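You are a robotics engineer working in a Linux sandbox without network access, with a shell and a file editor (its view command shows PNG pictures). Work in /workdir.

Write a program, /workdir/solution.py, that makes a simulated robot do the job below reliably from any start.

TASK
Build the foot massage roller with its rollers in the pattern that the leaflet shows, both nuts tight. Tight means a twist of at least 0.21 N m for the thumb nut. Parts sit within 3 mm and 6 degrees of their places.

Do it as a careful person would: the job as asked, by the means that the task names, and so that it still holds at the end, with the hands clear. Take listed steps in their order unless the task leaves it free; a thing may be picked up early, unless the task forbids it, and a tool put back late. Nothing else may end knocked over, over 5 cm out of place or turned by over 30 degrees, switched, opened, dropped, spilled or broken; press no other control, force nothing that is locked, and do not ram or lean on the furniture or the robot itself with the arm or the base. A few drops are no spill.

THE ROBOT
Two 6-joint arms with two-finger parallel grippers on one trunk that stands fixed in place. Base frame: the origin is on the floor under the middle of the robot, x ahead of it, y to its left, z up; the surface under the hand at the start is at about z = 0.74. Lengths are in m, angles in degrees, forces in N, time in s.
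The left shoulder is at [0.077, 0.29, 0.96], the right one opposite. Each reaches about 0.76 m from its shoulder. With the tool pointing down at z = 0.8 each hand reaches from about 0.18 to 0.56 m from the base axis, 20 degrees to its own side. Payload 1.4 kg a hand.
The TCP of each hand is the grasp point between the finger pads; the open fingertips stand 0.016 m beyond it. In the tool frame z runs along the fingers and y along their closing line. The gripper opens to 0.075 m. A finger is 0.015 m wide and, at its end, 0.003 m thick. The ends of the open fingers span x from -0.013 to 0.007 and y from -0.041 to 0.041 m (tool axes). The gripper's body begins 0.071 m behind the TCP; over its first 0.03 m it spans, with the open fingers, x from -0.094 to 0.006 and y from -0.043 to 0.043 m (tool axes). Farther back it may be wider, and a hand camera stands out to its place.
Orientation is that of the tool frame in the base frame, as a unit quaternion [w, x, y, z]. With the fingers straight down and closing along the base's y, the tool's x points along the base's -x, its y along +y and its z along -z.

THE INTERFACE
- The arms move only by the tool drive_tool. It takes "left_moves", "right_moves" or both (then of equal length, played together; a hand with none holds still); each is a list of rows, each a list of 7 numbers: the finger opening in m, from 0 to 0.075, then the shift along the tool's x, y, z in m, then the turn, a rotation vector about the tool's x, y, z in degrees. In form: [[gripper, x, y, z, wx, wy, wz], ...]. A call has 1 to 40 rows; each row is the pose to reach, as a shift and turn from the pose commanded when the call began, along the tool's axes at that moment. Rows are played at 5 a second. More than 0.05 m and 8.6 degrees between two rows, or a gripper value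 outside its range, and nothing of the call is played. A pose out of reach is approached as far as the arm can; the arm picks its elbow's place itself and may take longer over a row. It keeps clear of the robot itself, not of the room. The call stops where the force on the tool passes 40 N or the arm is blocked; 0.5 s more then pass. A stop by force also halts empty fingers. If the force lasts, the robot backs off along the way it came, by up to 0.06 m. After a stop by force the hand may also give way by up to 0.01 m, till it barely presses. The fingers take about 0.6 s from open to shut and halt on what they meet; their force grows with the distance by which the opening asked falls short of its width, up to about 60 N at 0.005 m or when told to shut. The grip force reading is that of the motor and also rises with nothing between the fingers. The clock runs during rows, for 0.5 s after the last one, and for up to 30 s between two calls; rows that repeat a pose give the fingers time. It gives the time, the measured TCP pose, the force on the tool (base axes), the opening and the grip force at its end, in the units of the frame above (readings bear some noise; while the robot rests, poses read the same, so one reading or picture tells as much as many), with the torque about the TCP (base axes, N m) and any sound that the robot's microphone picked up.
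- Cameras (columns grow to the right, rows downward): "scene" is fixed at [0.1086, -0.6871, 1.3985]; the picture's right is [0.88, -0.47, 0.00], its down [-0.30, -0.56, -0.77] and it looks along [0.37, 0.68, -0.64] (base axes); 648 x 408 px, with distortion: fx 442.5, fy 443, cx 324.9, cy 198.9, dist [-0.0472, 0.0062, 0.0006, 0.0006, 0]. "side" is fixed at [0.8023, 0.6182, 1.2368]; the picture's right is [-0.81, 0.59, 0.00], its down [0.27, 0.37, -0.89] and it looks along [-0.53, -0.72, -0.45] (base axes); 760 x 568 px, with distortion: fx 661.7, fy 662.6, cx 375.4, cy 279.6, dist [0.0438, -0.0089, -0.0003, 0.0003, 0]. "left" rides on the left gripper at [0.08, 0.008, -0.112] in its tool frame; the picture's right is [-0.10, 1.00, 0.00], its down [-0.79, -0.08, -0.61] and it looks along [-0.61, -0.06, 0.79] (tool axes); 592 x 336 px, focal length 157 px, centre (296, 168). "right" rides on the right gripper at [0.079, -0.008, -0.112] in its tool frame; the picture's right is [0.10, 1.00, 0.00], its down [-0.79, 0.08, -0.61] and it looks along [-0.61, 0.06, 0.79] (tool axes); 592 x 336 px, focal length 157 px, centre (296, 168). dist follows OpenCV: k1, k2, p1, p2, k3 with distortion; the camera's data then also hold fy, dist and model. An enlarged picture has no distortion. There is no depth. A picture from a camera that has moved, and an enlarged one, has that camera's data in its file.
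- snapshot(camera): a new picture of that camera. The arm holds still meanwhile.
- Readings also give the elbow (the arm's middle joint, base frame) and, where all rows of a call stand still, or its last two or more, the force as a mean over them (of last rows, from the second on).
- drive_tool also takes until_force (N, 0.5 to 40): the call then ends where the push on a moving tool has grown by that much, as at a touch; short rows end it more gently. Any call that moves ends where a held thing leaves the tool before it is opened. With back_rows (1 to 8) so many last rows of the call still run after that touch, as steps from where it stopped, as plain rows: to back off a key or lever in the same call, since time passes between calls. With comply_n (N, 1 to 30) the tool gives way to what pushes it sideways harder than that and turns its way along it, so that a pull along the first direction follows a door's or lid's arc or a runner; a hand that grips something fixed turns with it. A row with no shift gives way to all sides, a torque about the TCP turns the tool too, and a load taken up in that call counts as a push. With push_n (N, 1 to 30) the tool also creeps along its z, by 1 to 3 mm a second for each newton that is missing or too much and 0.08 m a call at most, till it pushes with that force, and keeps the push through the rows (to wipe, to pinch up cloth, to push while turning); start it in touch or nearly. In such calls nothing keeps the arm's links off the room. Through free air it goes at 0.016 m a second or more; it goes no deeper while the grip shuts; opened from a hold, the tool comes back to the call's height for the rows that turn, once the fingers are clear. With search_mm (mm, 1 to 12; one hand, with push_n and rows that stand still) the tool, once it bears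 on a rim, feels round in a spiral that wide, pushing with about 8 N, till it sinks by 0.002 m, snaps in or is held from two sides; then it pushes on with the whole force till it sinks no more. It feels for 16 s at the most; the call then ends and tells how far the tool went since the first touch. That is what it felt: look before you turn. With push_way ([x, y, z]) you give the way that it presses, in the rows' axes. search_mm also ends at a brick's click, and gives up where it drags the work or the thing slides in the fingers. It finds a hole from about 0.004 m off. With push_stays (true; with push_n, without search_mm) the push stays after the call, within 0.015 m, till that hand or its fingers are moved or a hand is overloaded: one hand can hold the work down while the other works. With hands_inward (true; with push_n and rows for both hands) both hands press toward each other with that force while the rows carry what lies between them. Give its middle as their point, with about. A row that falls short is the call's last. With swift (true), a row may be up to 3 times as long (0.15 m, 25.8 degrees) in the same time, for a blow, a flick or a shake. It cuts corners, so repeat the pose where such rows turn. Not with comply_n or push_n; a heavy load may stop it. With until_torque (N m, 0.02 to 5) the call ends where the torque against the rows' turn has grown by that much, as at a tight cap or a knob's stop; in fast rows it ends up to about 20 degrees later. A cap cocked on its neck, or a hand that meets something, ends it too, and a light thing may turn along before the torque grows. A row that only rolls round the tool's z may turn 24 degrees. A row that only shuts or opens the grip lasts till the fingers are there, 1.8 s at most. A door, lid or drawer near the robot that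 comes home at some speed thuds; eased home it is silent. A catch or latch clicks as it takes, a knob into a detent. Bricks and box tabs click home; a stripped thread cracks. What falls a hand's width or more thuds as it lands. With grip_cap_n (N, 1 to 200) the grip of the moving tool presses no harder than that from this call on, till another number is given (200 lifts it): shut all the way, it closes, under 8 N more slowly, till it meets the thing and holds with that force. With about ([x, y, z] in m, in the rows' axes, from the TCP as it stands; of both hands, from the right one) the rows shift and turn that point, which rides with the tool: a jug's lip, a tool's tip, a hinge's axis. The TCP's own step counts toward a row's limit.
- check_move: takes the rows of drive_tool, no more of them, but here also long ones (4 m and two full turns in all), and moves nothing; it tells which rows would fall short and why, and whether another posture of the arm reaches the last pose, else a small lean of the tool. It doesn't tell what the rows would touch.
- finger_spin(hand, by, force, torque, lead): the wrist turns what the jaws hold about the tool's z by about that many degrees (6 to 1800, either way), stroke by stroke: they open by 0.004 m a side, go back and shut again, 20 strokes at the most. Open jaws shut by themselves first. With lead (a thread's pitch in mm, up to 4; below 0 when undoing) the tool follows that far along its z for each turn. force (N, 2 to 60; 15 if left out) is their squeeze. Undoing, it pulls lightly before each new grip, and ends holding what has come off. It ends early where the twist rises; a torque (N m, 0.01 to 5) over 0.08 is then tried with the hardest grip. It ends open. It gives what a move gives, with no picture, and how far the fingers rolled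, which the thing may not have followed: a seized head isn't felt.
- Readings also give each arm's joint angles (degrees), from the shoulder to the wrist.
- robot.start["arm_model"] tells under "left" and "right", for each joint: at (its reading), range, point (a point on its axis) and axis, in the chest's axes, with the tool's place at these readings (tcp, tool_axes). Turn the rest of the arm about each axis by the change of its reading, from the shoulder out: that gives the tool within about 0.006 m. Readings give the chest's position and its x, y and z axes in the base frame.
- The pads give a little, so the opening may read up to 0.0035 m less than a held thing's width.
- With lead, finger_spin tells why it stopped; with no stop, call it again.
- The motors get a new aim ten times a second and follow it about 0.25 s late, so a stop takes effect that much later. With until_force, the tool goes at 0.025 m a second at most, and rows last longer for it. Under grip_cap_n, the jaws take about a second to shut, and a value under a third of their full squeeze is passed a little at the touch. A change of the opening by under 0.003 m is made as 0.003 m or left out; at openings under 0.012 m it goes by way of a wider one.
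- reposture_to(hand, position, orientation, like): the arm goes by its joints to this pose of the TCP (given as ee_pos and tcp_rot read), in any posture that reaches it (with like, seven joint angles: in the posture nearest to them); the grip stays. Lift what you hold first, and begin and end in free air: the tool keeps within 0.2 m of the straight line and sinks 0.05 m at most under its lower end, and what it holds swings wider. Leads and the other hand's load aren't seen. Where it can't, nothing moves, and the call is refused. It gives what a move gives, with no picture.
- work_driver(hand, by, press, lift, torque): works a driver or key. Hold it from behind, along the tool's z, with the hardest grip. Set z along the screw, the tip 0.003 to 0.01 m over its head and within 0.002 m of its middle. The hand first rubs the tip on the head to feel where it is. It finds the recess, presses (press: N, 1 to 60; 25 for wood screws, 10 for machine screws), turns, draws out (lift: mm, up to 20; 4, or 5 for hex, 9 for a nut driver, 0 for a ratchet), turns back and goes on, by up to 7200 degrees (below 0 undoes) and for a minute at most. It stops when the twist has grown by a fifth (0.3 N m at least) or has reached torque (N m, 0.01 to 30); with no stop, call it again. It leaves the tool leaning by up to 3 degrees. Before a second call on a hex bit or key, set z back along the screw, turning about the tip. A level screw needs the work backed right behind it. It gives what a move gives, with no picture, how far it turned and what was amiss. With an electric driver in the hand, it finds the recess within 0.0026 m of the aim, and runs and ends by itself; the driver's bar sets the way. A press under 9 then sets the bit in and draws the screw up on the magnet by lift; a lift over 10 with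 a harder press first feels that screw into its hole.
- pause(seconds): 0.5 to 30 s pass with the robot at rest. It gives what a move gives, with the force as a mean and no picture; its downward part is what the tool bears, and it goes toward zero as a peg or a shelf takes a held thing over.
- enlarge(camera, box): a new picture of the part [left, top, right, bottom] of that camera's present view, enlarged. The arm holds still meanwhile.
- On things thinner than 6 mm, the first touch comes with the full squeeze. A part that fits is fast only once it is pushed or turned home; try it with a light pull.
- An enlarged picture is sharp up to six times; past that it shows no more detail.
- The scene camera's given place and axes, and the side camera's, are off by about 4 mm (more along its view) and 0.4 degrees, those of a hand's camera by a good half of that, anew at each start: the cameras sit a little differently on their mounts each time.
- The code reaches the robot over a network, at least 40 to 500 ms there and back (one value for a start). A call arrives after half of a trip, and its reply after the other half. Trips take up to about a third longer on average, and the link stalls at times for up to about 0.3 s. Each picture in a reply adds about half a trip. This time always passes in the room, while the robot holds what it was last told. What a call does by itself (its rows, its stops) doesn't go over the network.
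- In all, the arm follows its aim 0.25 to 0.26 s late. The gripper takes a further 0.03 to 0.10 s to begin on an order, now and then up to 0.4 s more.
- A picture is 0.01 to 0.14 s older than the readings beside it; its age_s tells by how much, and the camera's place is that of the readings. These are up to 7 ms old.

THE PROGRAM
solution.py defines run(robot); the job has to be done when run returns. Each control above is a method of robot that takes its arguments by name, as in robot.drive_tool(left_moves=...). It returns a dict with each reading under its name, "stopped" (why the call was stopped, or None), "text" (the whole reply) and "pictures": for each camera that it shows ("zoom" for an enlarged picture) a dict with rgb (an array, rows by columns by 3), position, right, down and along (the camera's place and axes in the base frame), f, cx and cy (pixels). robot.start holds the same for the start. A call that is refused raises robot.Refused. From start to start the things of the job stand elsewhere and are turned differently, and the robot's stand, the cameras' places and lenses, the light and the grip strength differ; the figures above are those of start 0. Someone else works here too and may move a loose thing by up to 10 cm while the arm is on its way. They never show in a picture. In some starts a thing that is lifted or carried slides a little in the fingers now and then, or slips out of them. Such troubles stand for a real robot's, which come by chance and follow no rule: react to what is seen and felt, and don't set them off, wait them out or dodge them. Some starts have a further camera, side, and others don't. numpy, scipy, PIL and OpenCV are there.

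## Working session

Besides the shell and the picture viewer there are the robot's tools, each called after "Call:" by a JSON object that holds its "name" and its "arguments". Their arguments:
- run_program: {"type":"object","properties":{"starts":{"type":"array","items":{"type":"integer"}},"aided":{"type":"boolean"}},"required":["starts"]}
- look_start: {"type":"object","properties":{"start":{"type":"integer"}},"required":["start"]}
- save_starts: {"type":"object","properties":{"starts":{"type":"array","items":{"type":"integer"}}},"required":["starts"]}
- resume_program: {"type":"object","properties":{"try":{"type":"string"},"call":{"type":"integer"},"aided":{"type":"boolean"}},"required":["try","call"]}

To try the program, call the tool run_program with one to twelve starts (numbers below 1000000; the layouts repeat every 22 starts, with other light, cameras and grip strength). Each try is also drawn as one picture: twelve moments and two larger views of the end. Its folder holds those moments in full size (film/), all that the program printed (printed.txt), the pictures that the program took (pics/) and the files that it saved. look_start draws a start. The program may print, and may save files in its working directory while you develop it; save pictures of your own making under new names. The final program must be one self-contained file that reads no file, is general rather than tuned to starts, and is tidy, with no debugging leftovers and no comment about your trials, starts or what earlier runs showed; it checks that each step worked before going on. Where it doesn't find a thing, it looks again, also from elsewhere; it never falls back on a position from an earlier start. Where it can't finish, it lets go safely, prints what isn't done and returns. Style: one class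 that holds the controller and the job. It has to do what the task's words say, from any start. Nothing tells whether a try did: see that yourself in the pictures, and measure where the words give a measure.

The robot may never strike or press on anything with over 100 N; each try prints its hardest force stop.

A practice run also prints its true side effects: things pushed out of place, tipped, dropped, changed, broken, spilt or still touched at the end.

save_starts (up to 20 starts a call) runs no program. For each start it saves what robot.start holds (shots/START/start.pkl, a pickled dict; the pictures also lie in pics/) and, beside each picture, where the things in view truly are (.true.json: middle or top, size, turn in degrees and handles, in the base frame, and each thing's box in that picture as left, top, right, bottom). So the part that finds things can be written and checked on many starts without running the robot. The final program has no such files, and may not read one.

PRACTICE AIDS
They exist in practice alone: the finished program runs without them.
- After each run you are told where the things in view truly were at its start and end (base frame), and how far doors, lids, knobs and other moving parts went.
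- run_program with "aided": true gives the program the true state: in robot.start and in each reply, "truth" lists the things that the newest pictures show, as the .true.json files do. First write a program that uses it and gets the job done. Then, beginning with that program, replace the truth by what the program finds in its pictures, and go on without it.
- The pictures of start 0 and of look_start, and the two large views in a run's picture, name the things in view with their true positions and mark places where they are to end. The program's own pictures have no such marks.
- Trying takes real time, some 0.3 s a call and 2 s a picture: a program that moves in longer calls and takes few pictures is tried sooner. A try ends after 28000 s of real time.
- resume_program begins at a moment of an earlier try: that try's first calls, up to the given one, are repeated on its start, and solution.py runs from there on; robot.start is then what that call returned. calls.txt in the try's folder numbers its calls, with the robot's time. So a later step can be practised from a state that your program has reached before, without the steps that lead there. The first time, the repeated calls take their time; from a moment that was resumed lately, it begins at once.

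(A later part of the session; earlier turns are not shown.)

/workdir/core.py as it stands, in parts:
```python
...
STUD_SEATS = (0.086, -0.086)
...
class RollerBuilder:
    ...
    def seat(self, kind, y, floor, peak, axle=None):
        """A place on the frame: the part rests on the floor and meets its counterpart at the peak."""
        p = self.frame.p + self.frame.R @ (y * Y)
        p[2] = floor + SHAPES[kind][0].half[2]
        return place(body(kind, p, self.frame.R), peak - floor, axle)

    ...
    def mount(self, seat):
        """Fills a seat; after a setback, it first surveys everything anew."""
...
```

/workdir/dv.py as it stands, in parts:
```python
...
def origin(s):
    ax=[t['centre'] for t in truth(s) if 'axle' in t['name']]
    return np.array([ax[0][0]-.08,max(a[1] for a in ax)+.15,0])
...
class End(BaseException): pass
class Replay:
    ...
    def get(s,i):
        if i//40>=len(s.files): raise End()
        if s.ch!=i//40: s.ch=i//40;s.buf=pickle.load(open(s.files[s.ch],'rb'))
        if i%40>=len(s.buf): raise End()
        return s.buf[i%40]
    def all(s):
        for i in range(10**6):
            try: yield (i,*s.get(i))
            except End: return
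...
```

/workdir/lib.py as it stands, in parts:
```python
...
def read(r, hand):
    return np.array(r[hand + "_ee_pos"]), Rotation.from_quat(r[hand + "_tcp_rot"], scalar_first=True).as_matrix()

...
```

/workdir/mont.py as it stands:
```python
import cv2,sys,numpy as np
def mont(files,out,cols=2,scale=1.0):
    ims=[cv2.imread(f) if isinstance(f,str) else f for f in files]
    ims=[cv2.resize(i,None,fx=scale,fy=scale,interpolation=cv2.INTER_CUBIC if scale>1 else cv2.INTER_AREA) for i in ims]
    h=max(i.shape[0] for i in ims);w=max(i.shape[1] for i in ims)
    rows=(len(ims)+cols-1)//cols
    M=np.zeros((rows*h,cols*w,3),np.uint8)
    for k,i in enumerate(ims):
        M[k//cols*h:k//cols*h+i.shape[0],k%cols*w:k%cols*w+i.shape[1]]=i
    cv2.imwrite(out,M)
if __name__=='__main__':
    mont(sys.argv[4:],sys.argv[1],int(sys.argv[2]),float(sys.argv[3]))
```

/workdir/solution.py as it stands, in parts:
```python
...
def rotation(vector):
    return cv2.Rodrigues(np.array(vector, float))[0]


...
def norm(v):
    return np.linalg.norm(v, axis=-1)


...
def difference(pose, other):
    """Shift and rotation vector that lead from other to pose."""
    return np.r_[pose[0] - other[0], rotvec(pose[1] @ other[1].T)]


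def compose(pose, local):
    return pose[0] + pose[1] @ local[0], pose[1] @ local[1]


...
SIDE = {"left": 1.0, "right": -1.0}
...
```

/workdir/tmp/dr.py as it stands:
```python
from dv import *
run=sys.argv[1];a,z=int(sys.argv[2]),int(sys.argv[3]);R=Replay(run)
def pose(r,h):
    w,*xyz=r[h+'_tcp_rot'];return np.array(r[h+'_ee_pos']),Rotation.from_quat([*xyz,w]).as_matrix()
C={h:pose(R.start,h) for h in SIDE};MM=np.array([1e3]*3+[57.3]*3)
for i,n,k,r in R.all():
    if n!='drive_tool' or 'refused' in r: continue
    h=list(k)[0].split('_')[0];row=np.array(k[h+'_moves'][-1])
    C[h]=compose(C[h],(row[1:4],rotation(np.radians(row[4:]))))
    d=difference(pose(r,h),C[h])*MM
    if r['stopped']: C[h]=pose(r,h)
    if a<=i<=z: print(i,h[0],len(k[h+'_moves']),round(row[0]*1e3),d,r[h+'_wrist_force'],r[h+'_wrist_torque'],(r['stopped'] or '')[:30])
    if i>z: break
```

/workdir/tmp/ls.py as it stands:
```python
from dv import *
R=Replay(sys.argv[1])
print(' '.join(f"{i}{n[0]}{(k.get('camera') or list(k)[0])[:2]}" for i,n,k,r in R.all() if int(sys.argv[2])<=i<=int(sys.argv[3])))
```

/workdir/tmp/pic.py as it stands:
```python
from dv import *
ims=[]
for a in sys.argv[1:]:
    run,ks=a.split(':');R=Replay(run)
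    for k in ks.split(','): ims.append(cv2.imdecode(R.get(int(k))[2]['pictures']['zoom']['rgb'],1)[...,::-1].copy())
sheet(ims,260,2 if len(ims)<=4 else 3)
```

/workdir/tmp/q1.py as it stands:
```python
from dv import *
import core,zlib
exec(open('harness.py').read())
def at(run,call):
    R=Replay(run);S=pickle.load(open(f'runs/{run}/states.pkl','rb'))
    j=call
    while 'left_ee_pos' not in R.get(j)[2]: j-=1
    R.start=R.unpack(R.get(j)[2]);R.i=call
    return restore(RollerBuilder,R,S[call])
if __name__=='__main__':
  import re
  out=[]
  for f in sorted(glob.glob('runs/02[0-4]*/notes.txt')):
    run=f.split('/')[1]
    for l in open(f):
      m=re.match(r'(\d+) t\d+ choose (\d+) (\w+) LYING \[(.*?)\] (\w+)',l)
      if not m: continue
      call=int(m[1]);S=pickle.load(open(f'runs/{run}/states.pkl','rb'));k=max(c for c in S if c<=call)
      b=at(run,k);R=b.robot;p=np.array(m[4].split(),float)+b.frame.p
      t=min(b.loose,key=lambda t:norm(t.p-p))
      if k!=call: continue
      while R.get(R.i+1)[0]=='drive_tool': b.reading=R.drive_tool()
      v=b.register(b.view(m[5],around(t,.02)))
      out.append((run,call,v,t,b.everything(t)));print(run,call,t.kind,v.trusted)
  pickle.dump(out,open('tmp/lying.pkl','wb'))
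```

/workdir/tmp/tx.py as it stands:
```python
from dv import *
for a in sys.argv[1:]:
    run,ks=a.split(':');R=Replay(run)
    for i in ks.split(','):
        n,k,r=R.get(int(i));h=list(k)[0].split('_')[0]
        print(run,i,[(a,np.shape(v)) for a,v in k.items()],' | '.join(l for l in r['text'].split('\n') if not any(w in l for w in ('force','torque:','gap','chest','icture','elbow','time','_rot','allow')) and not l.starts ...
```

```bash
cd /workdir; sed -i "s/if r\['stopped'\]: C/if r['stopped'] or 'out of reach' in r['text']: C/; s/(r\['stopped'\] or '')\[:30\])/(r['stopped'] or '')[:30],'OOR'*('out of reach' in r['text']),r[h+'_ee_pos'],r[h+'_joint angles'])/" tmp/dr.py; ./py tmp/dr.py 029_start28 387 393; ./py tmp/dr.py 029_start28 467 474; ./py tmp/dr.py 029_start40 985 1010; ./py tmp/tx.py 029_start28:391,471,472 029_start40:988,989,1000,1006; ./py tmp/ls.py 029_start40 985 1010; ./py tmp/pic.py 029_start28:388,389,468,469 029_start40:1002,1003
```

```text
387 r 8 38 [ 4.24 -0.23  2.    0.26 -0.5   0.36] [-0.1, -0.1, 2.6] [-0.03, 0.04, 0.03]   [0.4291, -0.2172, 0.8272] [14.1, 12.5, 0.0, 137.4, -11.4, 93.4, -0.2]
390 r 3 38 [ 2.1   0.57  2.78  0.08 -0.53  0.36] [-1.1, 0.3, 2.1] [0.0, 0.09, 0.03]   [0.4209, -0.2143, 0.8043] [15.1, 16.0, 0.0, 139.4, -15.7, 94.0, 0.6]
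391 r 4 38 [ 0.08 -0.61  2.14  0.19 -0.02 -0.22] [-0.4, 0.8, 1.8] [-0.03, 0.03, -0.05]   [0.4195, -0.217, 0.7706] [14.7, 23.3, 0.0, 140.9, -24.1, 93.8, 0.2]
392 r 2 38 [-19.26  -4.63 -15.79  -0.86   4.6   -0.11] [0.2, 0.4, -0.1] [-0.01, -0.07, 0.0] stopped in row 1 (right hand):  [0.4223, -0.2161, 0.7724] [14.7, 23.3, 0.0, 140.9, -24.8, 93.9, 0.3]
393 r 7 38 [-3.97 -2.   -8.75 -0.32  1.26 -0.51] [-0.1, 0.8, -2.4] [-0.01, -0.05, -0.05]   [0.4249, -0.2145, 0.827] [14.7, 12.1, 0.0, 137.3, -10.1, 93.4, -0.1]
467 l 12 38 [-5.62  2.99 -4.36 -0.68  1.18 -0.2 ] [-4.9, 1.0, 0.6] [-0.01, -0.02, -0.04]   [0.5881, 0.2486, 0.8324] [5.9, 52.0, 0.0, 63.7, 40.7, 89.9, -4.3]
470 l 3 38 [-5.18  4.32 -4.05 -0.54  1.53 -0.05] [-1.0, 0.8, 0.7] [-0.04, 0.06, -0.06]   [0.5872, 0.2489, 0.8079] [6.0, 54.5, 0.0, 64.5, 38.5, 90.5, -4.1]
471 l 4 38 [-1.77  2.61  0.74 -0.52  0.97 -0.31] [0.5, 0.1, 1.2] [0.0, 0.04, -0.04]   [0.5915, 0.2464, 0.7805] [6.3, 56.9, 0.0, 66.8, 32.8, 90.7, -4.1]
472 l 2 38 [ -8.85   2.67 -18.13  -0.01   2.62  -0.26] [5.3, -0.3, 0.2] [0.0, 0.1, -0.05]   [0.5898, 0.2478, 0.7772] [6.3, 56.7, 0.0, 68.1, 31.6, 91.1, -4.0]
473 l 2 38 [-25.36   3.81 -43.31   0.19   6.53  -0.34] [5.7, -0.7, 1.7] [0.03, 0.12, -0.02] stopped in row 1 (left hand):   [0.5902, 0.2475, 0.7769] [6.3, 56.3, 0.0, 69.0, 30.5, 91.1, -4.0]
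474 l 7 38 [ -6.48   2.66 -12.56   0.57   0.81   0.45] [1.4, 0.8, -2.3] [0.02, -0.03, -0.01]   [0.5891, 0.2467, 0.8328] [6.4, 51.2, 0.0, 65.4, 38.9, 91.1, -3.8]
985 r 2 0 [-7.35 10.34  5.76  0.95 -0.8   0.84] [-6.6, -2.9, -1.2] [0.05, -0.08, 0.06]   [0.5487, -0.0533, 0.9306] [23.7, 50.6, 0.0, 45.2, 59.2, 69.5, -43.8]
986 r 2 0 [-6.77  8.88  2.47  0.47 -0.7   0.79] [-5.9, -3.0, -1.2] [0.05, -0.04, -0.01]   [0.5485, -0.0542, 0.9263] [23.6, 51.4, 0.0, 44.7, 59.7, 69.4, -44.0]
987 r 4 0 [-7.2   7.08 -4.37 -0.15  0.9   0.89] [6.7, 1.6, 3.7] [-0.06, 0.19, 0.05]   [0.5475, -0.0534, 0.9212] [23.7, 50.8, 0.0, 47.0, 57.9, 69.5, -43.9]
988 r 5 0 [-8.2   7.18 -4.47 -0.02  0.58  0.73] [4.1, 1.0, 2.7] [-0.14, 0.2, 0.03]   [0.5465, -0.0533, 0.9211] [23.8, 49.7, 0.0, 49.0, 56.5, 69.5, -43.8]
989 r 15 0 [ 2.36 11.87 17.85  2.16 -2.95  1.54] [-3.0, -1.9, 2.5] [0.09, 0.08, 0.05]   [0.5405, -0.0445, 0.919] [30.9, 50.3, 0.0, 48.2, 57.0, 109.1, 39.5]
994 r 2 38 [ 2.56 10.47 17.05  2.16 -2.95  1.54] [3.0, 2.0, 1.1] [0.01, 0.04, 0.01]  OOR [0.5407, -0.0459, 0.9182] [30.8, 50.3, 0.0, 48.4, 56.8, 109.1, 39.4]
995 r 2 38 [ -4.84  -1.68 -20.1    0.38  -0.66  -0.02] [-2.8, -3.0, -0.1] [0.06, -0.05, 0.03]   [0.5353, -0.0479, 0.9088] [30.9, 48.3, 0.0, 54.1, 53.3, 109.1, 39.5]
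1000 r 8 44 [-11.14  -2.54 -28.49  -0.91   1.02  -0.32] [3.3, 2.4, -0.1] [-0.02, 0.05, -0.04]   [0.5298, -0.0535, 0.912] [28.3, 31.7, 0.0, 87.0, 19.3, 92.5, 1.9]
1001 r 3 44 [-10.78  -2.44 -33.06  -0.44   0.6   -0.33] [-0.3, 0.5, -1.3] [0.02, -0.05, -0.04]   [0.541, -0.0511, 0.9378] [27.7, 31.3, 0.0, 82.8, 21.5, 91.5, 1.5]
1006 r 3 44 [-9.32 -1.05 -8.85  0.42 -0.84  0.21] [0.0, 0.5, 1.3] [0.0, 0.02, -0.03]   [0.5448, -0.0555, 0.9302] [27.1, 31.5, 0.0, 84.6, 18.9, 91.4, 1.6]
1007 r 11 44 [-11.19  -2.31 -15.58  -0.07  -0.8   -0.28] [-8.0, -1.8, -2.2] [-0.01, -0.04, -0.05]   [0.5509, -0.0597, 0.9272] [18.6, 50.5, 0.0, 48.8, 59.1, 52.1, -64.9]
1008 r 2 0 [ -9.49  -2.81 -13.78   0.1   -0.68  -0.14] [-6.3, -1.1, -1.6] [-0.01, -0.01, -0.02]   [0.5526, -0.0602, 0.929] [18.5, 51.4, 0.0, 46.7, 60.6, 51.8, -65.2]
1009 r 2 12 [ -9.79  -1.81 -13.48   0.17  -0.51   0.11] [-4.5, -0.2, -0.7] [0.03, -0.05, -0.03]   [0.5523, -0.0592, 0.9293] [18.5, 51.4, 0.0, 46.7, 60.6, 51.6, -65.1]
1010 r 12 12 [ -9.02  -1.17 -19.92  -0.2    0.42   0.62] [2.7, 0.2, 1.9] [-0.04, 0.06, 0.05]   [0.352, -0.2753, 1.0083] [-10.9, -16.7, 0.0, 119.5, 48.3, 50.0, -54.0]
029_start28 391 [('right_moves', (4, 7))] right_ee_pos: [0.4195, -0.217, 0.7706] | right_joint angles: [14.7, 23.3, 0.0, 140.9, -24.1, 93.8, 0.2]
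029_start28 471 [('left_moves', (4, 7))] left_ee_pos: [0.5915, 0.2464, 0.7805] | left_joint angles: [6.3, 56.9, 0.0, 66.8, 32.8, 90.7, -4.1]
029_start28 472 [('left_moves', (2, 7))] left_ee_pos: [0.5898, 0.2478, 0.7772] | left_joint angles: [6.3, 56.7, 0.0, 68.1, 31.6, 91.1, -4.0]
029_start40 988 [('right_moves', (5, 7))] right_ee_pos: [0.5465, -0.0533, 0.9211] | right_joint angles: [23.8, 49.7, 0.0, 49.0, 56.5, 69.5, -43.8]
029_start40 989 [('right_moves', (15, 7)), ('until_torque', ())] right_ee_pos: [0.5405, -0.0445, 0.919] | right_joint angles: [30.9, 50.3, 0.0, 48.2, 57.0, 109.1, 39.5]
029_start40 1000 [('right_moves', (8, 7))] right_ee_pos: [0.5298, -0.0535, 0.912] | right_joint angles: [28.3, 31.7, 0.0, 87.0, 19.3, 92.5, 1.9]
029_start40 1006 [('right_moves', (3, 7))] right_ee_pos: [0.5448, -0.0555, 0.9302] | right_joint angles: [27.1, 31.5, 0.0, 84.6, 18.9, 91.4, 1.6]
985dri 986dri 987dri 988dri 989dri 990ele 991eri 992esc 993esi 994dri 995dri 996ele 997eri 998esc 999esi 1000dri 1001dri 1002ele 1003eri 1004esc 1005esi 1006dri 1007dri 1008dri 1009dri 1010dri
```

View /workdir/tmp/m0.png

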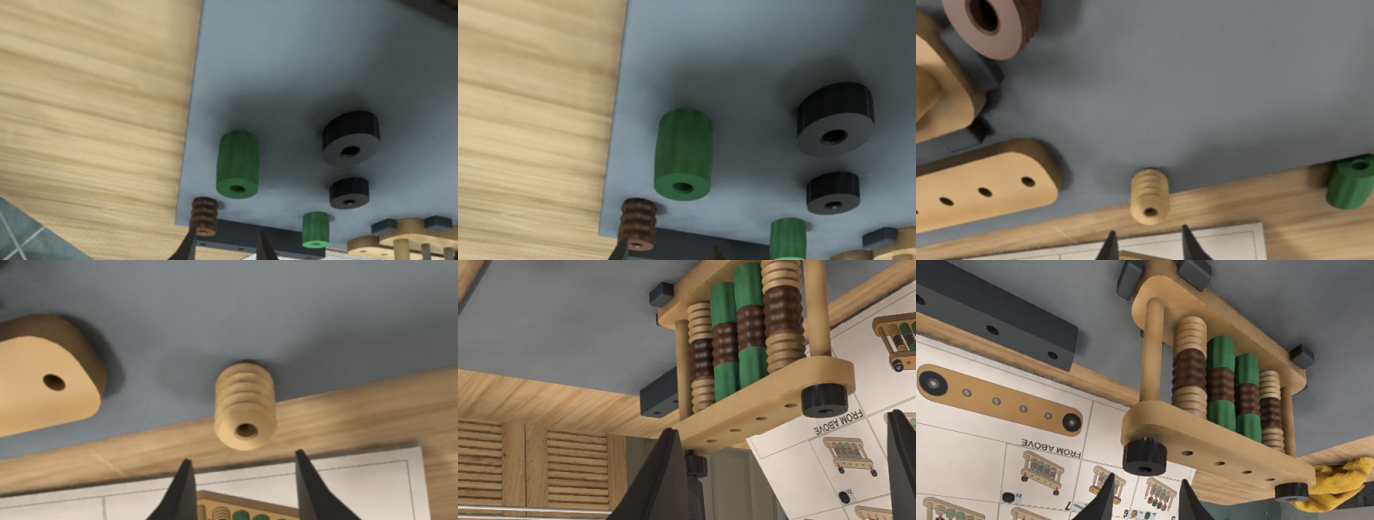

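```bash
cd /workdir; cat > tmp/o1.py <<'E'
from dv import *
import re
def pose(r,h):
    w,*xyz=r[h+'_tcp_rot'];return np.array(r[h+'_ee_pos']),Rotation.from_quat([*xyz,w]).as_matrix()
MM=np.array([1e3]*3+[57.3]*3);np.set_printoptions(precision=0)
for d in sorted(glob.glob('runs/02[0-9]*')):
  run=d[5:]
  try: R=Replay(run)
  except BaseException: continue
  if 'left_ee_pos' not in R.start or 'STATE = b' in open(d+'/solution.py').read(): continue
  C={h:pose(R.start,h) for h in SIDE};E={h:[] for h in SIDE}
  for i,n,k,r in R.all():
    if n!='drive_tool' or 'refused' in r: continue
    h=list(k)[0].split('_')[0];row=np.array(k[h+'_moves'][-1])
    E[h].append((i,(row[1:4],rotation(np.radians(row[4:]))),pose(r,h),r['stopped'],[l for l in r['text'].split('\n') if 'out of reach' in l],r[h+'_wrist_force'],list(k)[1:]))
  for h in SIDE:
    c=C[h]
    for j,(i,m,p,st,oor,f,op) in enumerate(E[h]):
        c=compose(c,m)
        if st: c=p
        elif oor:
            res=[]
            for c0 in (c,p):
                L=[]
                for e in E[h][j+1:j+9]:
                    c0=compose(c0,e[1])
                    if e[3] or e[4]: break
                    L.append(difference(e[2],c0)*MM)
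                res.append(np.median(L,0)[:3] if L else np.full(3,np.nan))
            print(run,i,h[0],'mv',round(norm(m[0])*1e3),op,'lag',(difference(p,c)*MM)[:3],'f',round(norm(f)),'keep',res[0],'reset',res[1],oor[0][:170])
            if not norm(res[0])<norm(res[1]): c=p
E
./py tmp/o1.py 2>&1 | cut -c1-330 | tail -50
```

```text
024_start0 811 r mv 0 [] lag [2. 0. 3.] f 1 keep [ 8. -5. -7.] reset [-2. -2. -9.] right hand out of reach, approached as far as the arm can: row 1 (row 1: the arm can't take that pose from this posture; short by 0.0 m and 3.0 degrees)
024_start18 422 l mv 29 [] lag [ 9.  8. 14.] f 3 keep [16. 15. 23.] reset [6. 4. 9.] left hand out of reach, approached as far as the arm can: row 11 (row 11: joint 6 at its end (1 is at the shoulder); short by 0.002 m and 6.0 degrees)
024_start18 430 l mv 251 [] lag [-13.   5. -22.] f 2 keep [ 52.  50. -52.] reset [ 1. -4.  8.] left hand out of reach, approached as far as the arm can: row 30 (row 30: joint 4 at its end (1 is at the shoulder); short by 0.005 m and 6.0 degrees)
024_start18 477 l mv 22 [] lag [ 8. -5. 13.] f 2 keep [ 7. -8. 15.] reset [-3. -3.  2.] left hand out of reach, approached as far as the arm can: row 8 (row 8: joint 4 at its end (1 is at the shoulder); short by 0.002 m and 6.0 degrees)
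024_start18 485 l mv 463 [] lag [-112.  376.  -29.] f 4 keep [nan nan nan] reset [nan nan nan] left hand out of reach, approached as far as the arm can: row 8 (row 8: the arm can't take that pose from this posture; short by 0.009 m and 1.0 degrees)
024_start2 647 r mv 0 [] lag [ 5. 10. 22.] f 1 keep [ -0.  -7. -23.] reset [ -4. -10. -24.] right hand out of reach, approached as far as the arm can: row 1 (row 1: the arm can't take that pose from this posture; short by 0.0 m and 5.0 degrees)
024_start2 890 r mv 0 [] lag [ 3.  4. -1.] f 0 keep [ -4. -11. -23.] reset [ -4.  -5. -17.] right hand out of reach, approached as far as the arm can: row 1 (row 1: the arm can't take that pose from this posture; short by 0.0 m and 3.0 degrees)
029_start26 550 l mv 35 [] lag [ 2. -1.  5.] f 3 keep [nan nan nan] reset [nan nan nan] left hand out of reach, approached as far as the arm can: row 4 (row 4: the arm would meet the robot's body; short by 0.003 m and 0.0 degrees)
029_start26 551 l mv 7 [] lag [ 3. -2.  5.] f 1 keep [nan nan nan] reset [nan nan nan] left hand out of reach, approached as far as the arm can: row 1 (row 1: the arm would meet the robot's body; short by 0.007 m and 1.0 degrees)
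029_start26 552 l mv 7 [] lag [ 3. -3.  5.] f 2 keep [nan nan nan] reset [nan nan nan] left hand out of reach, approached as far as the arm can: row 1 (row 1: the arm would meet the robot's body; short by 0.007 m and 1.0 degrees)
029_start26 553 l mv 7 [] lag [ 3. -3.  5.] f 2 keep [nan nan nan] reset [nan nan nan] left hand out of reach, approached as far as the arm can: row 1 (row 1: the arm would meet the robot's body; short by 0.007 m and 1.0 degrees)
029_start26 554 l mv 7 [] lag [ 3. -3.  5.] f 1 keep [nan nan nan] reset [nan nan nan] left hand out of reach, approached as far as the arm can: row 1 (row 1: the arm would meet the robot's body; short by 0.006 m and 1.0 degrees)
029_start26 555 l mv 7 [] lag [ 3. -3.  5.] f 1 keep [nan nan nan] reset [nan nan nan] left hand out of reach, approached as far as the arm can: row 1 (row 1: the arm would meet the robot's body; short by 0.007 m and 1.0 degrees)
029_start26 556 l mv 7 [] lag [ 3. -3.  5.] f 1 keep [nan nan nan] reset [nan nan nan] left hand out of reach, approached as far as the arm can: row 1 (row 1: the arm would meet the robot's body; short by 0.007 m and 1.0 degrees)
029_start26 557 l mv 7 [] lag [ 3. -3.  5.] f 1 keep [-1. -1. -1.] reset [-1.  1. -8.] left hand out of reach, approached as far as the arm can: row 1 (row 1: the arm would meet the robot's body; short by 0.007 m and 1.0 degrees)
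029_start26 1205 r mv 0 [] lag [ 1. -1. -3.] f 1 keep [ 9. -2. -4.] reset [ 1.  0. -2.] right hand out of reach, approached as far as the arm can: row 1 (row 1: the arm can't take that pose from this posture; short by 0.0 m and 3.0 degrees)
029_start30 889 r mv 0 [] lag [ 1.  8. 21.] f 0 keep [-0.  6. 14.] reset [-2. -3. -7.] right hand out of reach, approached as far as the arm can: row 1 (row 1: the arm can't take that pose from this posture; short by 0.0 m and 3.0 degrees)
029_start40 799 l mv 119 ['until_torque'] lag [108. -33.  30.] f 8 keep [112. -19.  29.] reset [ 4. 14. -1.] left hand out of reach, approached as far as the arm can: row 6 (row 6: joint 4 at its end (1 is at the shoulder); short by 0.003 m and 3.0 degrees)
029_start40 805 l mv 17 [] lag [ -1.   8. -17.] f 11 keep [ 3. 11. -5.] reset [ 4.  3. 13.] left hand out of reach, approached as far as the arm can: row 1 (row 1: joint 4 at its end (1 is at the shoulder); short by 0.008 m and 1.0 degrees)
029_start40 994 r mv 0 [] lag [ 3. 10. 17.] f 4 keep [-8.  8. -0.] reset [-10.  -2. -18.] right hand out of reach, approached as far as the arm can: row 1 (row 1: the arm can't take that pose from this posture; short by 0.0 m and 4.0 degrees)
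029_start40 1062 r mv 0 [] lag [-2. 12. 17.] f 1 keep [-1. 14. 12.] reset [-1.  1. -5.] right hand out of reach, approached as far as the arm can: row 1 (row 1: the arm can't take that pose from this posture; short by 0.0 m and 3.0 degrees)
029_start40 1070 r mv 0 [] lag [ 6.  6. 10.] f 1 keep [2. 1. 3.] reset [-4. -5. -7.] right hand out of reach, approached as far as the arm can: row 1 (row 1: the arm can't take that pose from this posture; short by 0.0 m and 5.0 degrees)
```

```bash
cd /workdir; python3 st.py 029 | grep == | cut -c1-420; grep -n "MARK 16" runs/029_start26/notes.txt; awk '/MARK 16/,/MARK 17/' runs/029_start26/notes.txt | grep -E "lower|search|choose|SETB" | cut -c1-150 | sed 's/  */ /g' | head -70
```

```text
== 029_start23 0:ss.. 1:ssXsssp. 2:ssXsss.. 3:ssXsssp. 4:ss.... 5: 5:ss.... 6:ss...p 7:ss..p. 8:ss..p. 9:ssXsss.... 10:ss.... 11:ss.... 12:ss... 13:ss... 14L:ss.. 15L:ss.. 16:ssss.. 17:ssXs 18:ssXs
== 029_start26 0:ssXssssXsssp. 1:ssp. 2:ssXsssXsss.. 3:ss.. 4:s.... 5:ss.... 6: 6:ss.... 7:ss.... 8:ss.... 9:ss.... 10:ss.... 11L:ss... 12:ss... 13:ssp.p 14:ss... 15L:ss.. 16:ss.XssXsXsXsssXsssXssssXsssXsssXsssss.XssXsXsXss.. 17:ssXs 18:ssXs
== 029_start28 0:ssp. 1:ssXsssXssXsssXssXssspp 2:ss.. 3:ssp. 4: 4:s.... 5:ss.... 6: 6:ss.... 7: 7:ssXsssss..p. 8:s.... 9:ss.... 10L:ss... 11L:ssp.. 12:ss... 13:ss..p
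== 029_start30 0:ssp. 1:ss.. 2:sXsssXsssXsssssp. 3:ssp. 4:ss.. 5:ss..Xs 6:ss... 7:ss.p. 8:ss.. 9:ss... 10:s.... 11:ss... 12:ss.. 13:ss... 14L:ss.. 15L:ss.p. 16:sss.. 17:ssXs 18:ssXs
== 029_start32 0:ss.. 1:ssp. 2:ssXssssp. 3:ss.. 4:ss.... 5:ss.... 6:ss..p. 7:ss.... 8:ss.... 9:ss.... 10L:ss...
== 029_start33 0:ss.. 1:ssXsssp. 2:sp. 3:ssXsssss.. 4:ss... 5:s.... 6:ss.... 7:ss.... 8:ss... 9:ss.... 10:ss.pp. 11:ss.... 12:ss... 13:ss... 14L:ss.. 15L:ss.. 16:ss.. 17:ssXs 18:ssXs
== 029_start35 
== 029_start37 0:ssp. 1:ssp. 2:ssXsssXssss.. 3:ss.. 4:ss.... 5:ss.... 6:ss.... 7:ss.... 8: 8:ss.... 9:ss.... 10:ss.... 11:ss.... 12:ss... 13:ss..p 14L:ss..
== 029_start40 0:ss.. 1:ss.. 2:sXsssssp. 3:ss.. 4:ss... 5:s.pp 6:ss... 7:ssppp. 8:ss.. 9:ss.... 10:ssXssss.... 11L:ssXsss... 12L:ss... 13:ss.pXs 14:ssppp 15L:ss.. 16:ssss.Xss. 17:ssXsssssXs 18:ssXs
== 029_start41 0:ssssss.. 0:ssXsssssp. 1:sp. 2:ss.. 3L: 3L: 3L: 3L: 3L: 3L:
241:669 t1014 MARK 16
669 t1014 choose 16 rail up [-0.11 -0.01 -0.01] left (20, 0.008, 0) 3.04 2.18 0.00 -91
689 t1047 lower 17.50 True off [ 0.17 -0.4 17.33] lag [-0.08 -0.32 -0.12 0.09 0.11 -0.01] [0.5, -0.1, 0.6] 43.30
691 t1051 lower 0.00 False pushed off [ 0.52 -0.87 8.46] lag [ 0.35 -0.51 8.51 -0.12 -0.48 -0.07] [2.0, -0.8, 7.2] 43.30
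703 t1080 NOTE search 9.60 11.36
705 t1084 lower 0.00 False pushed off [ 2.02 1.49 10.13] lag [ 0.39 0.15 10.2 -0.01 -0.4 0.02] [2.0, -1.6, 10.0] 43.30
713 t1110 NOTE search 10.13 11.42
715 t1113 lower 0.00 False pushed off [ 2.37 1.48 10.6 ] lag [ 1.16 0.07 10.66 -0.04 -0.76 -0.04] [0.1, -0.1, 8.6] 43.30
723 t1138 NOTE search 10.60 11.10
725 t1142 lower 0.00 False pushed off [2.15 1.35 9.18] lag [ 0.83 -0.7 9.25 0.03 -0.54 0.11] [-0.9, 0.7, 9.1] 43.30
745 t1167 lower 17.50 False pushed off [-0.05 -0.7 24.54] lag [-0.42 -0.59 7.09 -0.19 -0.37 -0.07] [1.2, -1.2, 7.9] 43.30
764 t1188 lower 17.50 False pushed off [-0.52 -1.52 24.99] lag [ 0.05 -1.06 7.53 -0.26 -0.38 -0.02] [1.5, -1.5, 7.9] 43.30
788 t1215 lower 17.50 False pushed off [ 1.24 -1.44 24.83] lag [ 1.41 -1.36 7.37 -0.15 -0.37 -0. ] [1.7, -0.6, 5.7] 43.30
805 t1234 lower 17.50 False pushed off [ 1.55 -1.58 24.91] lag [ 1.36 -1.29 7.47 -0.14 -0.41 0.09] [-1.2, 0.4, 5.9] 43.30
822 t1254 lower 17.50 False pushed off [ 0.35 -1.78 24.91] lag [ 0.06 -1.32 7.46 -0.19 -0.23 -0.13] [1.0, -0.1, 5.6] 43.30
848 t1280 lower 17.50 True off [-0.6 -0.07 17.47] lag [-0.82 -0.54 0.07 0.26 0.29 -0.02] [0.9, 0.5, -0.6] 43.30
850 t1284 lower 0.00 False pushed off [ 0.35 -1.8 11.29] lag [ 0.97 -1.77 11.33 -0.23 -0.42 -0.06] [-1.2, 0.6, 9.0] 43.30
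862 t1313 NOTE search 12.04 11.36
864 t1317 lower 0.00 False pushed off [ 1.33 -0.42 10.54] lag [ 1.75 -0.4 10.58 -0.33 -0.65 0.07] [1.0, -0.7, 10.7] 43.30
872 t1342 NOTE search 10.54 12.60
874 t1346 lower 0.00 False pushed off [ 1.32 -0.24 10.71] lag [ 0.53 0.05 10.79 -0.05 -0.55 0. ] [-1.4, 0.2, 9.8] 43.30
882 t1371 NOTE search 10.71 11.81
884 t1375 lower 0.00 False pushed off [ 1.3 -0.45 10.91] lag [ 1.44 -0.36 10.96 -0.24 -0.63 0.06] [-0.2, 1.0, 9.4] 43.30
895 t1387 lower 17.50 True off [-0.03 0.54 11.95] lag [-0.14 1. -5.43 0.43 0.4 -0.12] [0.3, 0.2, 0.3] 43.30
896 t1389 lower 0.00 True off [ 0.45 0.57 -0.85] lag [ 0.61 -0.05 -0.78 -0.03 0.1 -0.04] [-0.4, 0.2, 4.2] 43.30
```

```bash
cd /workdir; cp core.py tmp/core029.py; cat > tmp/e1.py <<'E'
exec(open('tmp/q1.py').read().split("if __name__")[0])
import re
run=sys.argv[1]
call=int(re.search(r'(\d+) t\d+ MARK 16',open(f'runs/{run}/notes.txt').read())[1])
b=at(run,call);seat=b.seats[16];mg=b.measure_grip;n=[0]
def m2(arm,views):
    mg(arm,views);t=arm.held
    tips=[((a.part.p+.062*a.part.R[:,2]-a.p)@seat.R)[:2]*1e3 for a in b.seats[:4]]
    ends=[((t.p+y*t.R[:,1]*np.sign(t.R[:,1]@seat.R[:,1])-seat.p-y*seat.R[:,1])@seat.R)*1e3 for y in STUD_SEATS]
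    print(b.robot.i,*[x.round(1) for x in tips],'|',*[x.round(1) for x in ends],round(57.3*t.R[0,2],1));n[0]+=1
    if n[0]>int(sys.argv[2]): raise End()
b.measure_grip=m2
try: b.mount(seat)
except End: pass
E
./py tmp/e1.py 029_start26 40 | sed 's/  */ /g'; for s in 23 30 33 40; do echo $s; ./py tmp/e1.py 029_start$s 4 | sed 's/  */ /g' | tail -2; done
```

```text
681 [-0.1 -0.7] [0.8 1.2] [-0.7 0.2] [-0.3 -0.2] | [-1.4 -1.4 44.8] [-0.5 -1.4 45.4] -1.2
688 [0.2 0.2] [0.6 0.4] [-0.5 0.4] [-0.1 0.1] | [-0.1 -0.2 29.3] [ 0.8 -0.2 28.3] -0.0
695 [0. 0.] [0. 0.] [0. 0.] [0. 0.] | [ 0.5 0.4 13.7] [1.1 0.6 5.5] -0.5
702 [0. 0.] [0. 0.] [0. 0.] [0. 0.] | [-0.2 0.8 14.3] [0.7 1.1 4.1] -2.2
712 [ 0.5 -0.2] [-0.5 0.2] [-1.6 0.7] [-0. 0.] | [ 1.1 1.2 12.8] [-0.1 1.3 9.6] -2.2
722 [ 1.2 -0.5] [-0.1 0. ] [-0.4 0.2] [-0.1 0.1] | [ 0.2 1.5 12.6] [ 0.8 1.5 10.1] -1.4
730 [ 0.3 -1.2] [0.7 1.3] [-0. 0.6] [0.2 1.5] | [-1.2 0.2 30.7] [-2. 0.3 26.7] 0.4
737 [ 0.7 -0.1] [0.4 0.5] [-0. 0.6] [-0.2 0.3] | [ 0.7 0.5 29.5] [ 1.1 0.5 28.8] -0.1
743 [0.8 0.4] [0.3 0.4] [0. 0.6] [-0.4 -0.3] | [ 0.4 -0.1 29.4] [ 0.4 -0.1 29.7] 0.0
749 [ 0.5 -0.4] [0.4 0.4] [0.2 0.6] [-0.1 0.2] | [ 0.3 -0.2 26.1] [ 0.5 -0.2 26.1] -0.4
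754 [0.5 0.3] [0.7 1.5] [-0.2 -0.5] [-0.1 -0.2] | [-2.8 1.7 30.3] [-3. 1.7 28.7] 0.5
762 [-0.1 -1.1] [1. 2.2] [ 0. -0.1] [-0.1 -0.1] | [-0.6 -0.5 30.1] [-0.5 -0.5 30.5] 0.0
768 [ 0.5 -0.4] [0.4 0.4] [0.2 0.5] [0. 0.2] | [-0. -0.8 26.1] [ 0. -0.8 26.1] -0.4
773 [1. 0.2] [0.8 1.9] [0.4 1.2] [0.3 1.1] | [-2. 0.3 32.3] [-2.8 0.3 32.3] 0.5
780 [ 0.1 -1.4] [0.6 1.3] [0.2 0.6] [0.9 2. ] | [ 0.4 -0.6 31.4] [ 1.1 -0.6 31.8] -0.1
786 [ 0.3 -1.1] [0.6 1.3] [0.2 0.6] [0.7 1.7] | [-0.2 -0.1 29.6] [-0.2 -0.1 29.8] 0.0
792 [ 0.4 -0.4] [ 0.2 -0.1] [0. 0.4] [-0.2 0.1] | [ 1.5 -1.3 26.1] [ 1.5 -1.3 26.2] -0.4
797 [1. 0.2] [0.1 0. ] [-0.3 -0.3] [-0.1 0.2] | [-1.6 0.3 31.1] [-1.8 0.3 29.7] 0.4
803 [ 0.1 -1.4] [0.8 1.7] [-0.1 -0.2] [-0.1 -0.2] | [ 0.2 -0.3 32.3] [ 0.2 -0.3 32.7] -0.1
809 [ 0.6 -0.3] [ 0.1 -0.2] [0.3 0.6] [0.1 0.3] | [ 1.8 -1.4 26.2] [ 2.2 -1.4 26.2] -0.6
814 [1. 0.] [0.7 1.3] [0.4 1.1] [0.5 1.5] | [-1.6 0.5 32.5] [-1.9 0.5 32.1] 0.4
820 [ 0.5 -1.2] [0.6 1.1] [0.6 1.9] [-0. 0.4] | [ 0.5 -0.5 29.9] [ 0.2 -0.5 30.6] -0.1
826 [ 0.7 -0.1] [ 0.2 -0.1] [0.2 0.4] [0. 0.1] | [ 1. -1.4 26.2] [ 0.9 -1.4 26.2] -0.4
831 [1. 0.1] [0.7 1.5] [0.3 1.2] [-0.2 -0.3] | [-2.8 0.6 30.6] [-3.4 0.6 29.1] 0.5
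836 [ 0.3 -1.5] [0.8 1.6] [ 0.3 -0.9] [0.4 1.1] | [-0.1 -1.2 30.8] [-0.2 -1.2 31.5] -0.1
841 [1.2 0.8] [0.4 0.4] [-0.1 0.3] [0.6 1.4] | [ 0.4 0.5 31.1] [ 1.1 0.5 30.9] -0.1
847 [ 0.4 -1.2] [0.2 0.1] [0.2 0.9] [0.3 0.8] | [ 0.7 0.4 30.7] [ 0. 0.4 30.8] -0.2
854 [ 0.5 -0.2] [ 0.2 -0.1] [-0. 0.] [-0. -0.] | [ 1.7 -0.1 11.9] [ 1.1 -0.1 12.2] -0.3
861 [-0.3 0.1] [ 0.1 -0. ] [-0. 0.] [-0.1 0. ] | [ 1.3 0.4 12. ] [ 0.8 0.4 12.5] -0.6
871 [ 1.9 -0.7] [ 0.2 -0.1] [-0.1 0. ] [-0. 0.] | [ 0.6 0.7 12.2] [ 0.4 0.7 11.3] 0.7
881 [-0.4 0.2] [ 0.1 -0. ] [-0.3 0.1] [-0.1 0. ] | [ 1.3 0.5 12. ] [-0.5 0.5 12.7] -0.2
889 [-1.4 1.2] [0.5 0.5] [0.2 0.7] [0.3 0.7] | [-1.1 2.5 28.1] [-1.3 2.5 26.4] 0.3
894 [-1.4 1.2] [ 0.2 -0. ] [0.2 0.4] [0.1 0.9] | [ 0.3 -0.6 28.8] [ 0.3 -0.6 28.9] -0.0
23
683 [0.2 0.1] [-0. -0.] [-0.5 -0.1] [-1.1 -0.3] | [ 0.4 -0.8 27.7] [-0. -0.8 28.5] 0.2
688 [0.2 0.1] [0.1 0. ] [-0.3 -0.1] [1.4 0.4] | [ 0.2 0.2 30.9] [-0.1 0.2 30.5] -0.0
30
617 [ 0.6 -1.1] [ 0.7 -1. ] [ 0.5 -0.9] [ 0.1 -1. ] | [-0.1 0.6 27. ] [-0.1 0.6 26.3] 0.1
627 [ 0.1 -0.2] [ 0.1 -0.3] [ 0.3 -0.7] [-0.1 -0.4] | [ 0.4 -0.7 30.8] [ 0.1 -0.7 31.3] 0.2
33
587 [0.9 0.6] [ 0.3 -0.5] [-0.1 -0. ] [-0.5 0.2] | [-2.1 0.6 38.6] [-2. 0.6 39.7] -0.6
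594 [1.4 0.2] [ 0.4 -1.4] [ 0.5 -0.7] [ 0.3 -0.1] | [ 0. 0.4 28.7] [ 0. 0.5 29.3] 0.2
40
684 [-0.1 -1.9] [ 0.4 -0.7] [0.6 0.1] [ 0. -0.8] | [-1.2 0.8 31.9] [-1.1 0.8 32.1] 0.3
698 [0. 0.] [0. 0.] [0. 0.] [0. 0.] | [1.3 0.1 5.2] [0.8 0.1 5.1] -0.3
```

```bash
cd /workdir; cat > tmp/e2.py <<'E'
from dv import *
run=sys.argv[1];R=Replay(run);s=int(run.split('start')[1]);o=origin(s);last=None
for i,n,k,r in R.all():
    if i<int(sys.argv[2]): continue
    if i>int(sys.argv[3]): break
    T=r.get('truth')
    if T and k.get('camera')=='scene':
        A=sorted([t for t in T if abs(t['centre'][0]-o[0])<.01 and abs(t['centre'][1]-o[1])<.06 and ('axle' in t['name'] or .84<t['centre'][2]<.86)],key=lambda t:('axle' not in t['name'],-t['centre'][1]))
        l=' '.join(f"{'A' if 'axle' in t['name'] else 'r'}({(t['centre'][0]-o[0])*1e3:.0f},{((t['centre'][1]-o[1])*1e3)%34-17:.0f},t{t['tilt']})" for t in A)
        if l!=last: print(i,l)
        last=l
print(A[0])
E
./py tmp/e2.py 029_start26 560 910;./py tmp/e2.py 029_start28 690 840
```

```text
563 A(-1,0,t1) A(0,0,t0) A(0,0,t0) A(0,-0,t0)
581 A(-2,0,t2) A(0,0,t0) A(0,0,t0) A(0,-0,t0) r(-3,0,t0)
610 A(-2,0,t2) A(0,0,t0) A(0,0,t0) A(0,-0,t0) r(-3,0,t0) r(1,0,t0)
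639 A(-2,0,t2) A(0,0,t0) A(0,0,t1) A(0,-0,t0) r(-3,0,t0) r(1,0,t0) r(-1,0,t0)
668 A(-2,0,t2) A(0,0,t0) A(0,0,t1) A(0,-0,t0) r(-3,0,t0) r(1,0,t0) r(-1,0,t0) r(0,-0,t180)
694 A(-1,0,t2) A(0,0,t0) A(0,0,t0) A(0,-0,t0) r(-2,0,t0) r(1,0,t0) r(0,0,t0) r(0,-0,t180)
701 A(-2,0,t2) A(1,0,t0) A(0,0,t0) A(1,-0,t0) r(-2,0,t0) r(1,0,t0) r(0,0,t0) r(0,-0,t180)
711 A(-1,0,t2) A(1,0,t0) A(0,0,t0) A(1,-0,t0) r(-2,0,t0) r(1,0,t0) r(0,0,t0) r(0,-0,t180)
721 A(-1,0,t2) A(1,0,t0) A(0,0,t0) A(1,-0,t0) r(-2,0,t1) r(1,0,t0) r(0,0,t0) r(0,-0,t180)
729 A(-1,0,t1) A(1,0,t0) A(1,0,t0) A(1,-0,t0) r(-1,0,t0) r(1,0,t0) r(0,0,t0) r(0,-0,t180)
748 A(0,0,t1) A(1,0,t0) A(1,0,t0) A(1,-0,t0) r(-1,0,t0) r(1,0,t0) r(0,0,t0) r(0,-0,t180)
753 A(-1,0,t2) A(1,0,t0) A(1,0,t0) A(1,-0,t0) r(-1,0,t0) r(1,0,t0) r(0,0,t0) r(0,-0,t180)
767 A(0,0,t1) A(1,0,t0) A(1,0,t0) A(1,-0,t0) r(-1,0,t0) r(1,0,t0) r(0,0,t0) r(0,-0,t180)
860 A(0,0,t1) A(1,0,t0) A(1,0,t0) A(1,-0,t0) r(-1,0,t0) r(1,0,t0) r(0,-1,t0) r(0,-0,t180)
870 A(-1,0,t2) A(1,0,t0) A(1,0,t0) A(1,-0,t0) r(-1,0,t0) r(1,0,t0) r(0,-1,t0) r(0,-0,t180)
880 A(-1,0,t2) A(1,0,t0) A(1,0,t0) A(1,-0,t0) r(-1,0,t0) r(1,0,t0) r(0,0,t0) r(0,-0,t180)
888 A(0,0,t1) A(1,0,t0) A(0,0,t0) A(0,-0,t0) r(-1,0,t0) r(1,0,t0) r(0,0,t0) r(0,-0,t180)
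901 A(0,0,t0) A(1,0,t0) A(0,0,t0) A(1,-0,t0) r(0,0,t0) r(1,0,t0) r(0,0,t0) r(0,-0,t180)
{'name': 'roller axle', 'centre': [0.4, 0.081, 0.817], 'size': [0.008, 0.008, 0.124], 'yaw': -35.0, 'tilt': 0, 'foot_top_z': [0.755, 0.88]}
702 A(1,0,t2) A(-1,-1,t0) A(0,-1,t0) A(0,-2,t2)
707 A(1,0,t1) A(-1,-1,t0) A(0,-1,t0) A(0,-2,t2)
720 A(1,-1,t1) A(0,-1,t0) A(0,-1,t0) A(0,-1,t0)
789 A(1,-2,t1) A(0,-1,t0) A(0,-1,t0) A(0,-1,t0) r(1,-2,t0)
830 A(0,-2,t1) A(0,-1,t0) A(0,-1,t0) A(0,-1,t0) r(1,-3,t0) r(-1,-1,t0)
{'name': 'roller axle', 'centre': [0.5, 0.129, 0.817], 'size': [0.008, 0.008, 0.124], 'yaw': -54.0, 'tilt': 1, 'foot_top_z': [0.755, 0.88]}
```

```bash
cd /workdir; for m in 4 8 12; do awk "/MARK $m\$/,/MARK $((m+1))\$/" runs/029_start26/notes.txt | grep -E "lower|part|choose|seen" | cut -c1-170 | sed 's/  */ /g'; done; grep -h " part [rfk][iln][buo].* True" runs/029*/notes.txt | sed 's/.*\[//; s/\]//' | python3 -c "
import sys,numpy as np
A=np.array([l.split() for l in sys.stdin],float);print(len(A),A.mean(0).round(2),A.std(0).round(2),np.sort(np.hypot(A[:,0],A[:,1]))[-12:].round(1))"; for s in 23 30 33 40; do c=$(grep "MARK 16" runs/029_start$s/notes.txt | cut -d' ' -f1); ./py tmp/e2.py 029_start$s $((c-4)) $c | head -1; done
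```

```text
262 t339 choose 4 ribbed up [ 0.1 0.21 -0. ] left (10, 0.008, 0) 2.05 4.65 0.04 -81
275 t365 seen ['le', 'ri', 'sc', 'si'] [-1.72 0.7 -1.32 -0.42 0.48 0. ] 137 0.91
281 t377 lower 100.00 True off [ 0.36 -0.26 100.73] lag [ 1.05 -0.24 0.73 -0.1 -0.01 0.06] [-0.9, -0.5, 2.0] 26.50
282 t379 lower 75.00 True off [ 1.33 -0.5 74.76] lag [ 1.01 -0.21 -0.24 0.02 0.1 0.07] [0.2, 0.4, 1.0] 26.50
283 t382 lower 50.00 True off [ 1.52 -1.23 51.1 ] lag [ 0.2 -0.69 1.1 -0. 0. 0.05] [0.2, -0.6, 1.8] 26.50
284 t384 lower 36.00 True off [ 1.18 -1.46 36.84] lag [-0.32 -0.21 0.84 0.01 0.04 -0.03] [-0.3, 0.3, 0.3] 26.50
290 t387 part ribbed True 0.54 0.78 144 [-0.74 -0.2 0.59 0.04 0.43 -0. ]
433 t642 choose 8 knobbly up [ 0.04 0.29 -0. ] left (10, 0.008, 0) 2.06 3.01 0.00 -81
445 t667 seen ['le', 'ri', 'sc', 'si'] [-0.77 0.67 -0.59 -0.47 0.12 -0.01] 96 0.82
450 t672 seen ['le', 'ri', 'sc', 'si'] [-0.18 -0.01 -0.96 0.35 -0.48 0.01] 97 0.79
451 t678 lower 68.00 True off [-1.29 1. 68.25] lag [ 0.69 0.4 0.33 -0.03 0.04 0.17] [0.1, 0.0, 0.6] 26.50
452 t680 lower 43.00 True off [-0.41 1.31 42.58] lag [ 0.19 0.17 -0.36 -0.12 -0.06 0.11] [-0.9, -0.1, 2.3] 26.50
453 t682 lower 18.00 True off [ 0.14 0.55 18.22] lag [-0.07 -0.92 0.29 0. 0.02 -0. ] [0.3, -0.4, 0.6] 26.50
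454 t684 lower 0.00 True off [0.7 0.7 0.61] lag [ 0.11 -0.01 0.69 0.03 -0.09 0.03] [-0.2, -1.0, 0.4] 26.50
460 t688 part knobbly True 0.63 0.83 109 [ 0.7 0.47 0.22 -0.29 1.55 0. ]
545 t826 choose 12 ribbed up [-0.1 0.31 -0. ] left (20, 0.008, 0) 2.12 2.48 0.00 -81
564 t858 seen ['le', 'ri', 'sc', 'si'] [ 0.87 -1.64 1.8 -0.83 0.15 0.01] 164 0.88
572 t867 seen ['le', 'ri', 'sc', 'si'] [-0.98 -1.89 -0.92 0.32 0.02 0. ] 161 0.84
574 t874 lower 36.00 True off [-2.1 -0.46 33.34] lag [-1.65 0.09 -2.53 0.36 0.45 -0.13] [-0.7, 0.0, 2.4] 26.50
575 t876 lower 11.00 True off [-2.55 -0.38 9.27] lag [-0.63 -0.04 -1.62 0.09 0.17 0.03] [0.2, -0.1, 1.0] 26.50
576 t878 lower 0.00 True off [-2.21 -1.01 0. ] lag [ 0.26 -0.67 0.08 -0.17 -0.25 -0.07] [0.1, 1.1, 2.6] 26.50
582 t881 part ribbed True 0.68 0.88 154 [-1.47 0.09 0.66 -0.46 0.84 -0. ]
88 [ 0.1   0.08  0.32 -0.05  0.08  0.  ] [0.54 0.61 0.2  0.4  0.35 0.  ] [1.3 1.4 1.4 1.4 1.5 1.5 1.5 1.5 1.6 1.8 1.9 2.2]
657 A(0,-1,t1) A(0,-1,t0) A(0,-1,t0) A(0,-1,t0) r(0,-2,t0) r(-1,-1,t0) r(-1,-1,t180) r(-1,0,t180)
596 A(0,0,t0) A(0,-1,t0) A(0,0,t0) A(0,-0,t0) r(-1,-1,t0) r(0,-1,t0) r(0,-1,t180) r(0,-0,t180)
573 A(0,0,t1) A(0,0,t0) A(0,0,t0) A(-1,0,t0) r(1,0,t0) r(0,-1,t0) r(0,0,t180) r(-1,0,t180)
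635 A(0,0,t0) A(0,0,t0) A(1,0,t1) A(0,-0,t0) r(-1,0,t180) r(0,0,t0) r(1,0,t0) r(0,-0,t180)
```

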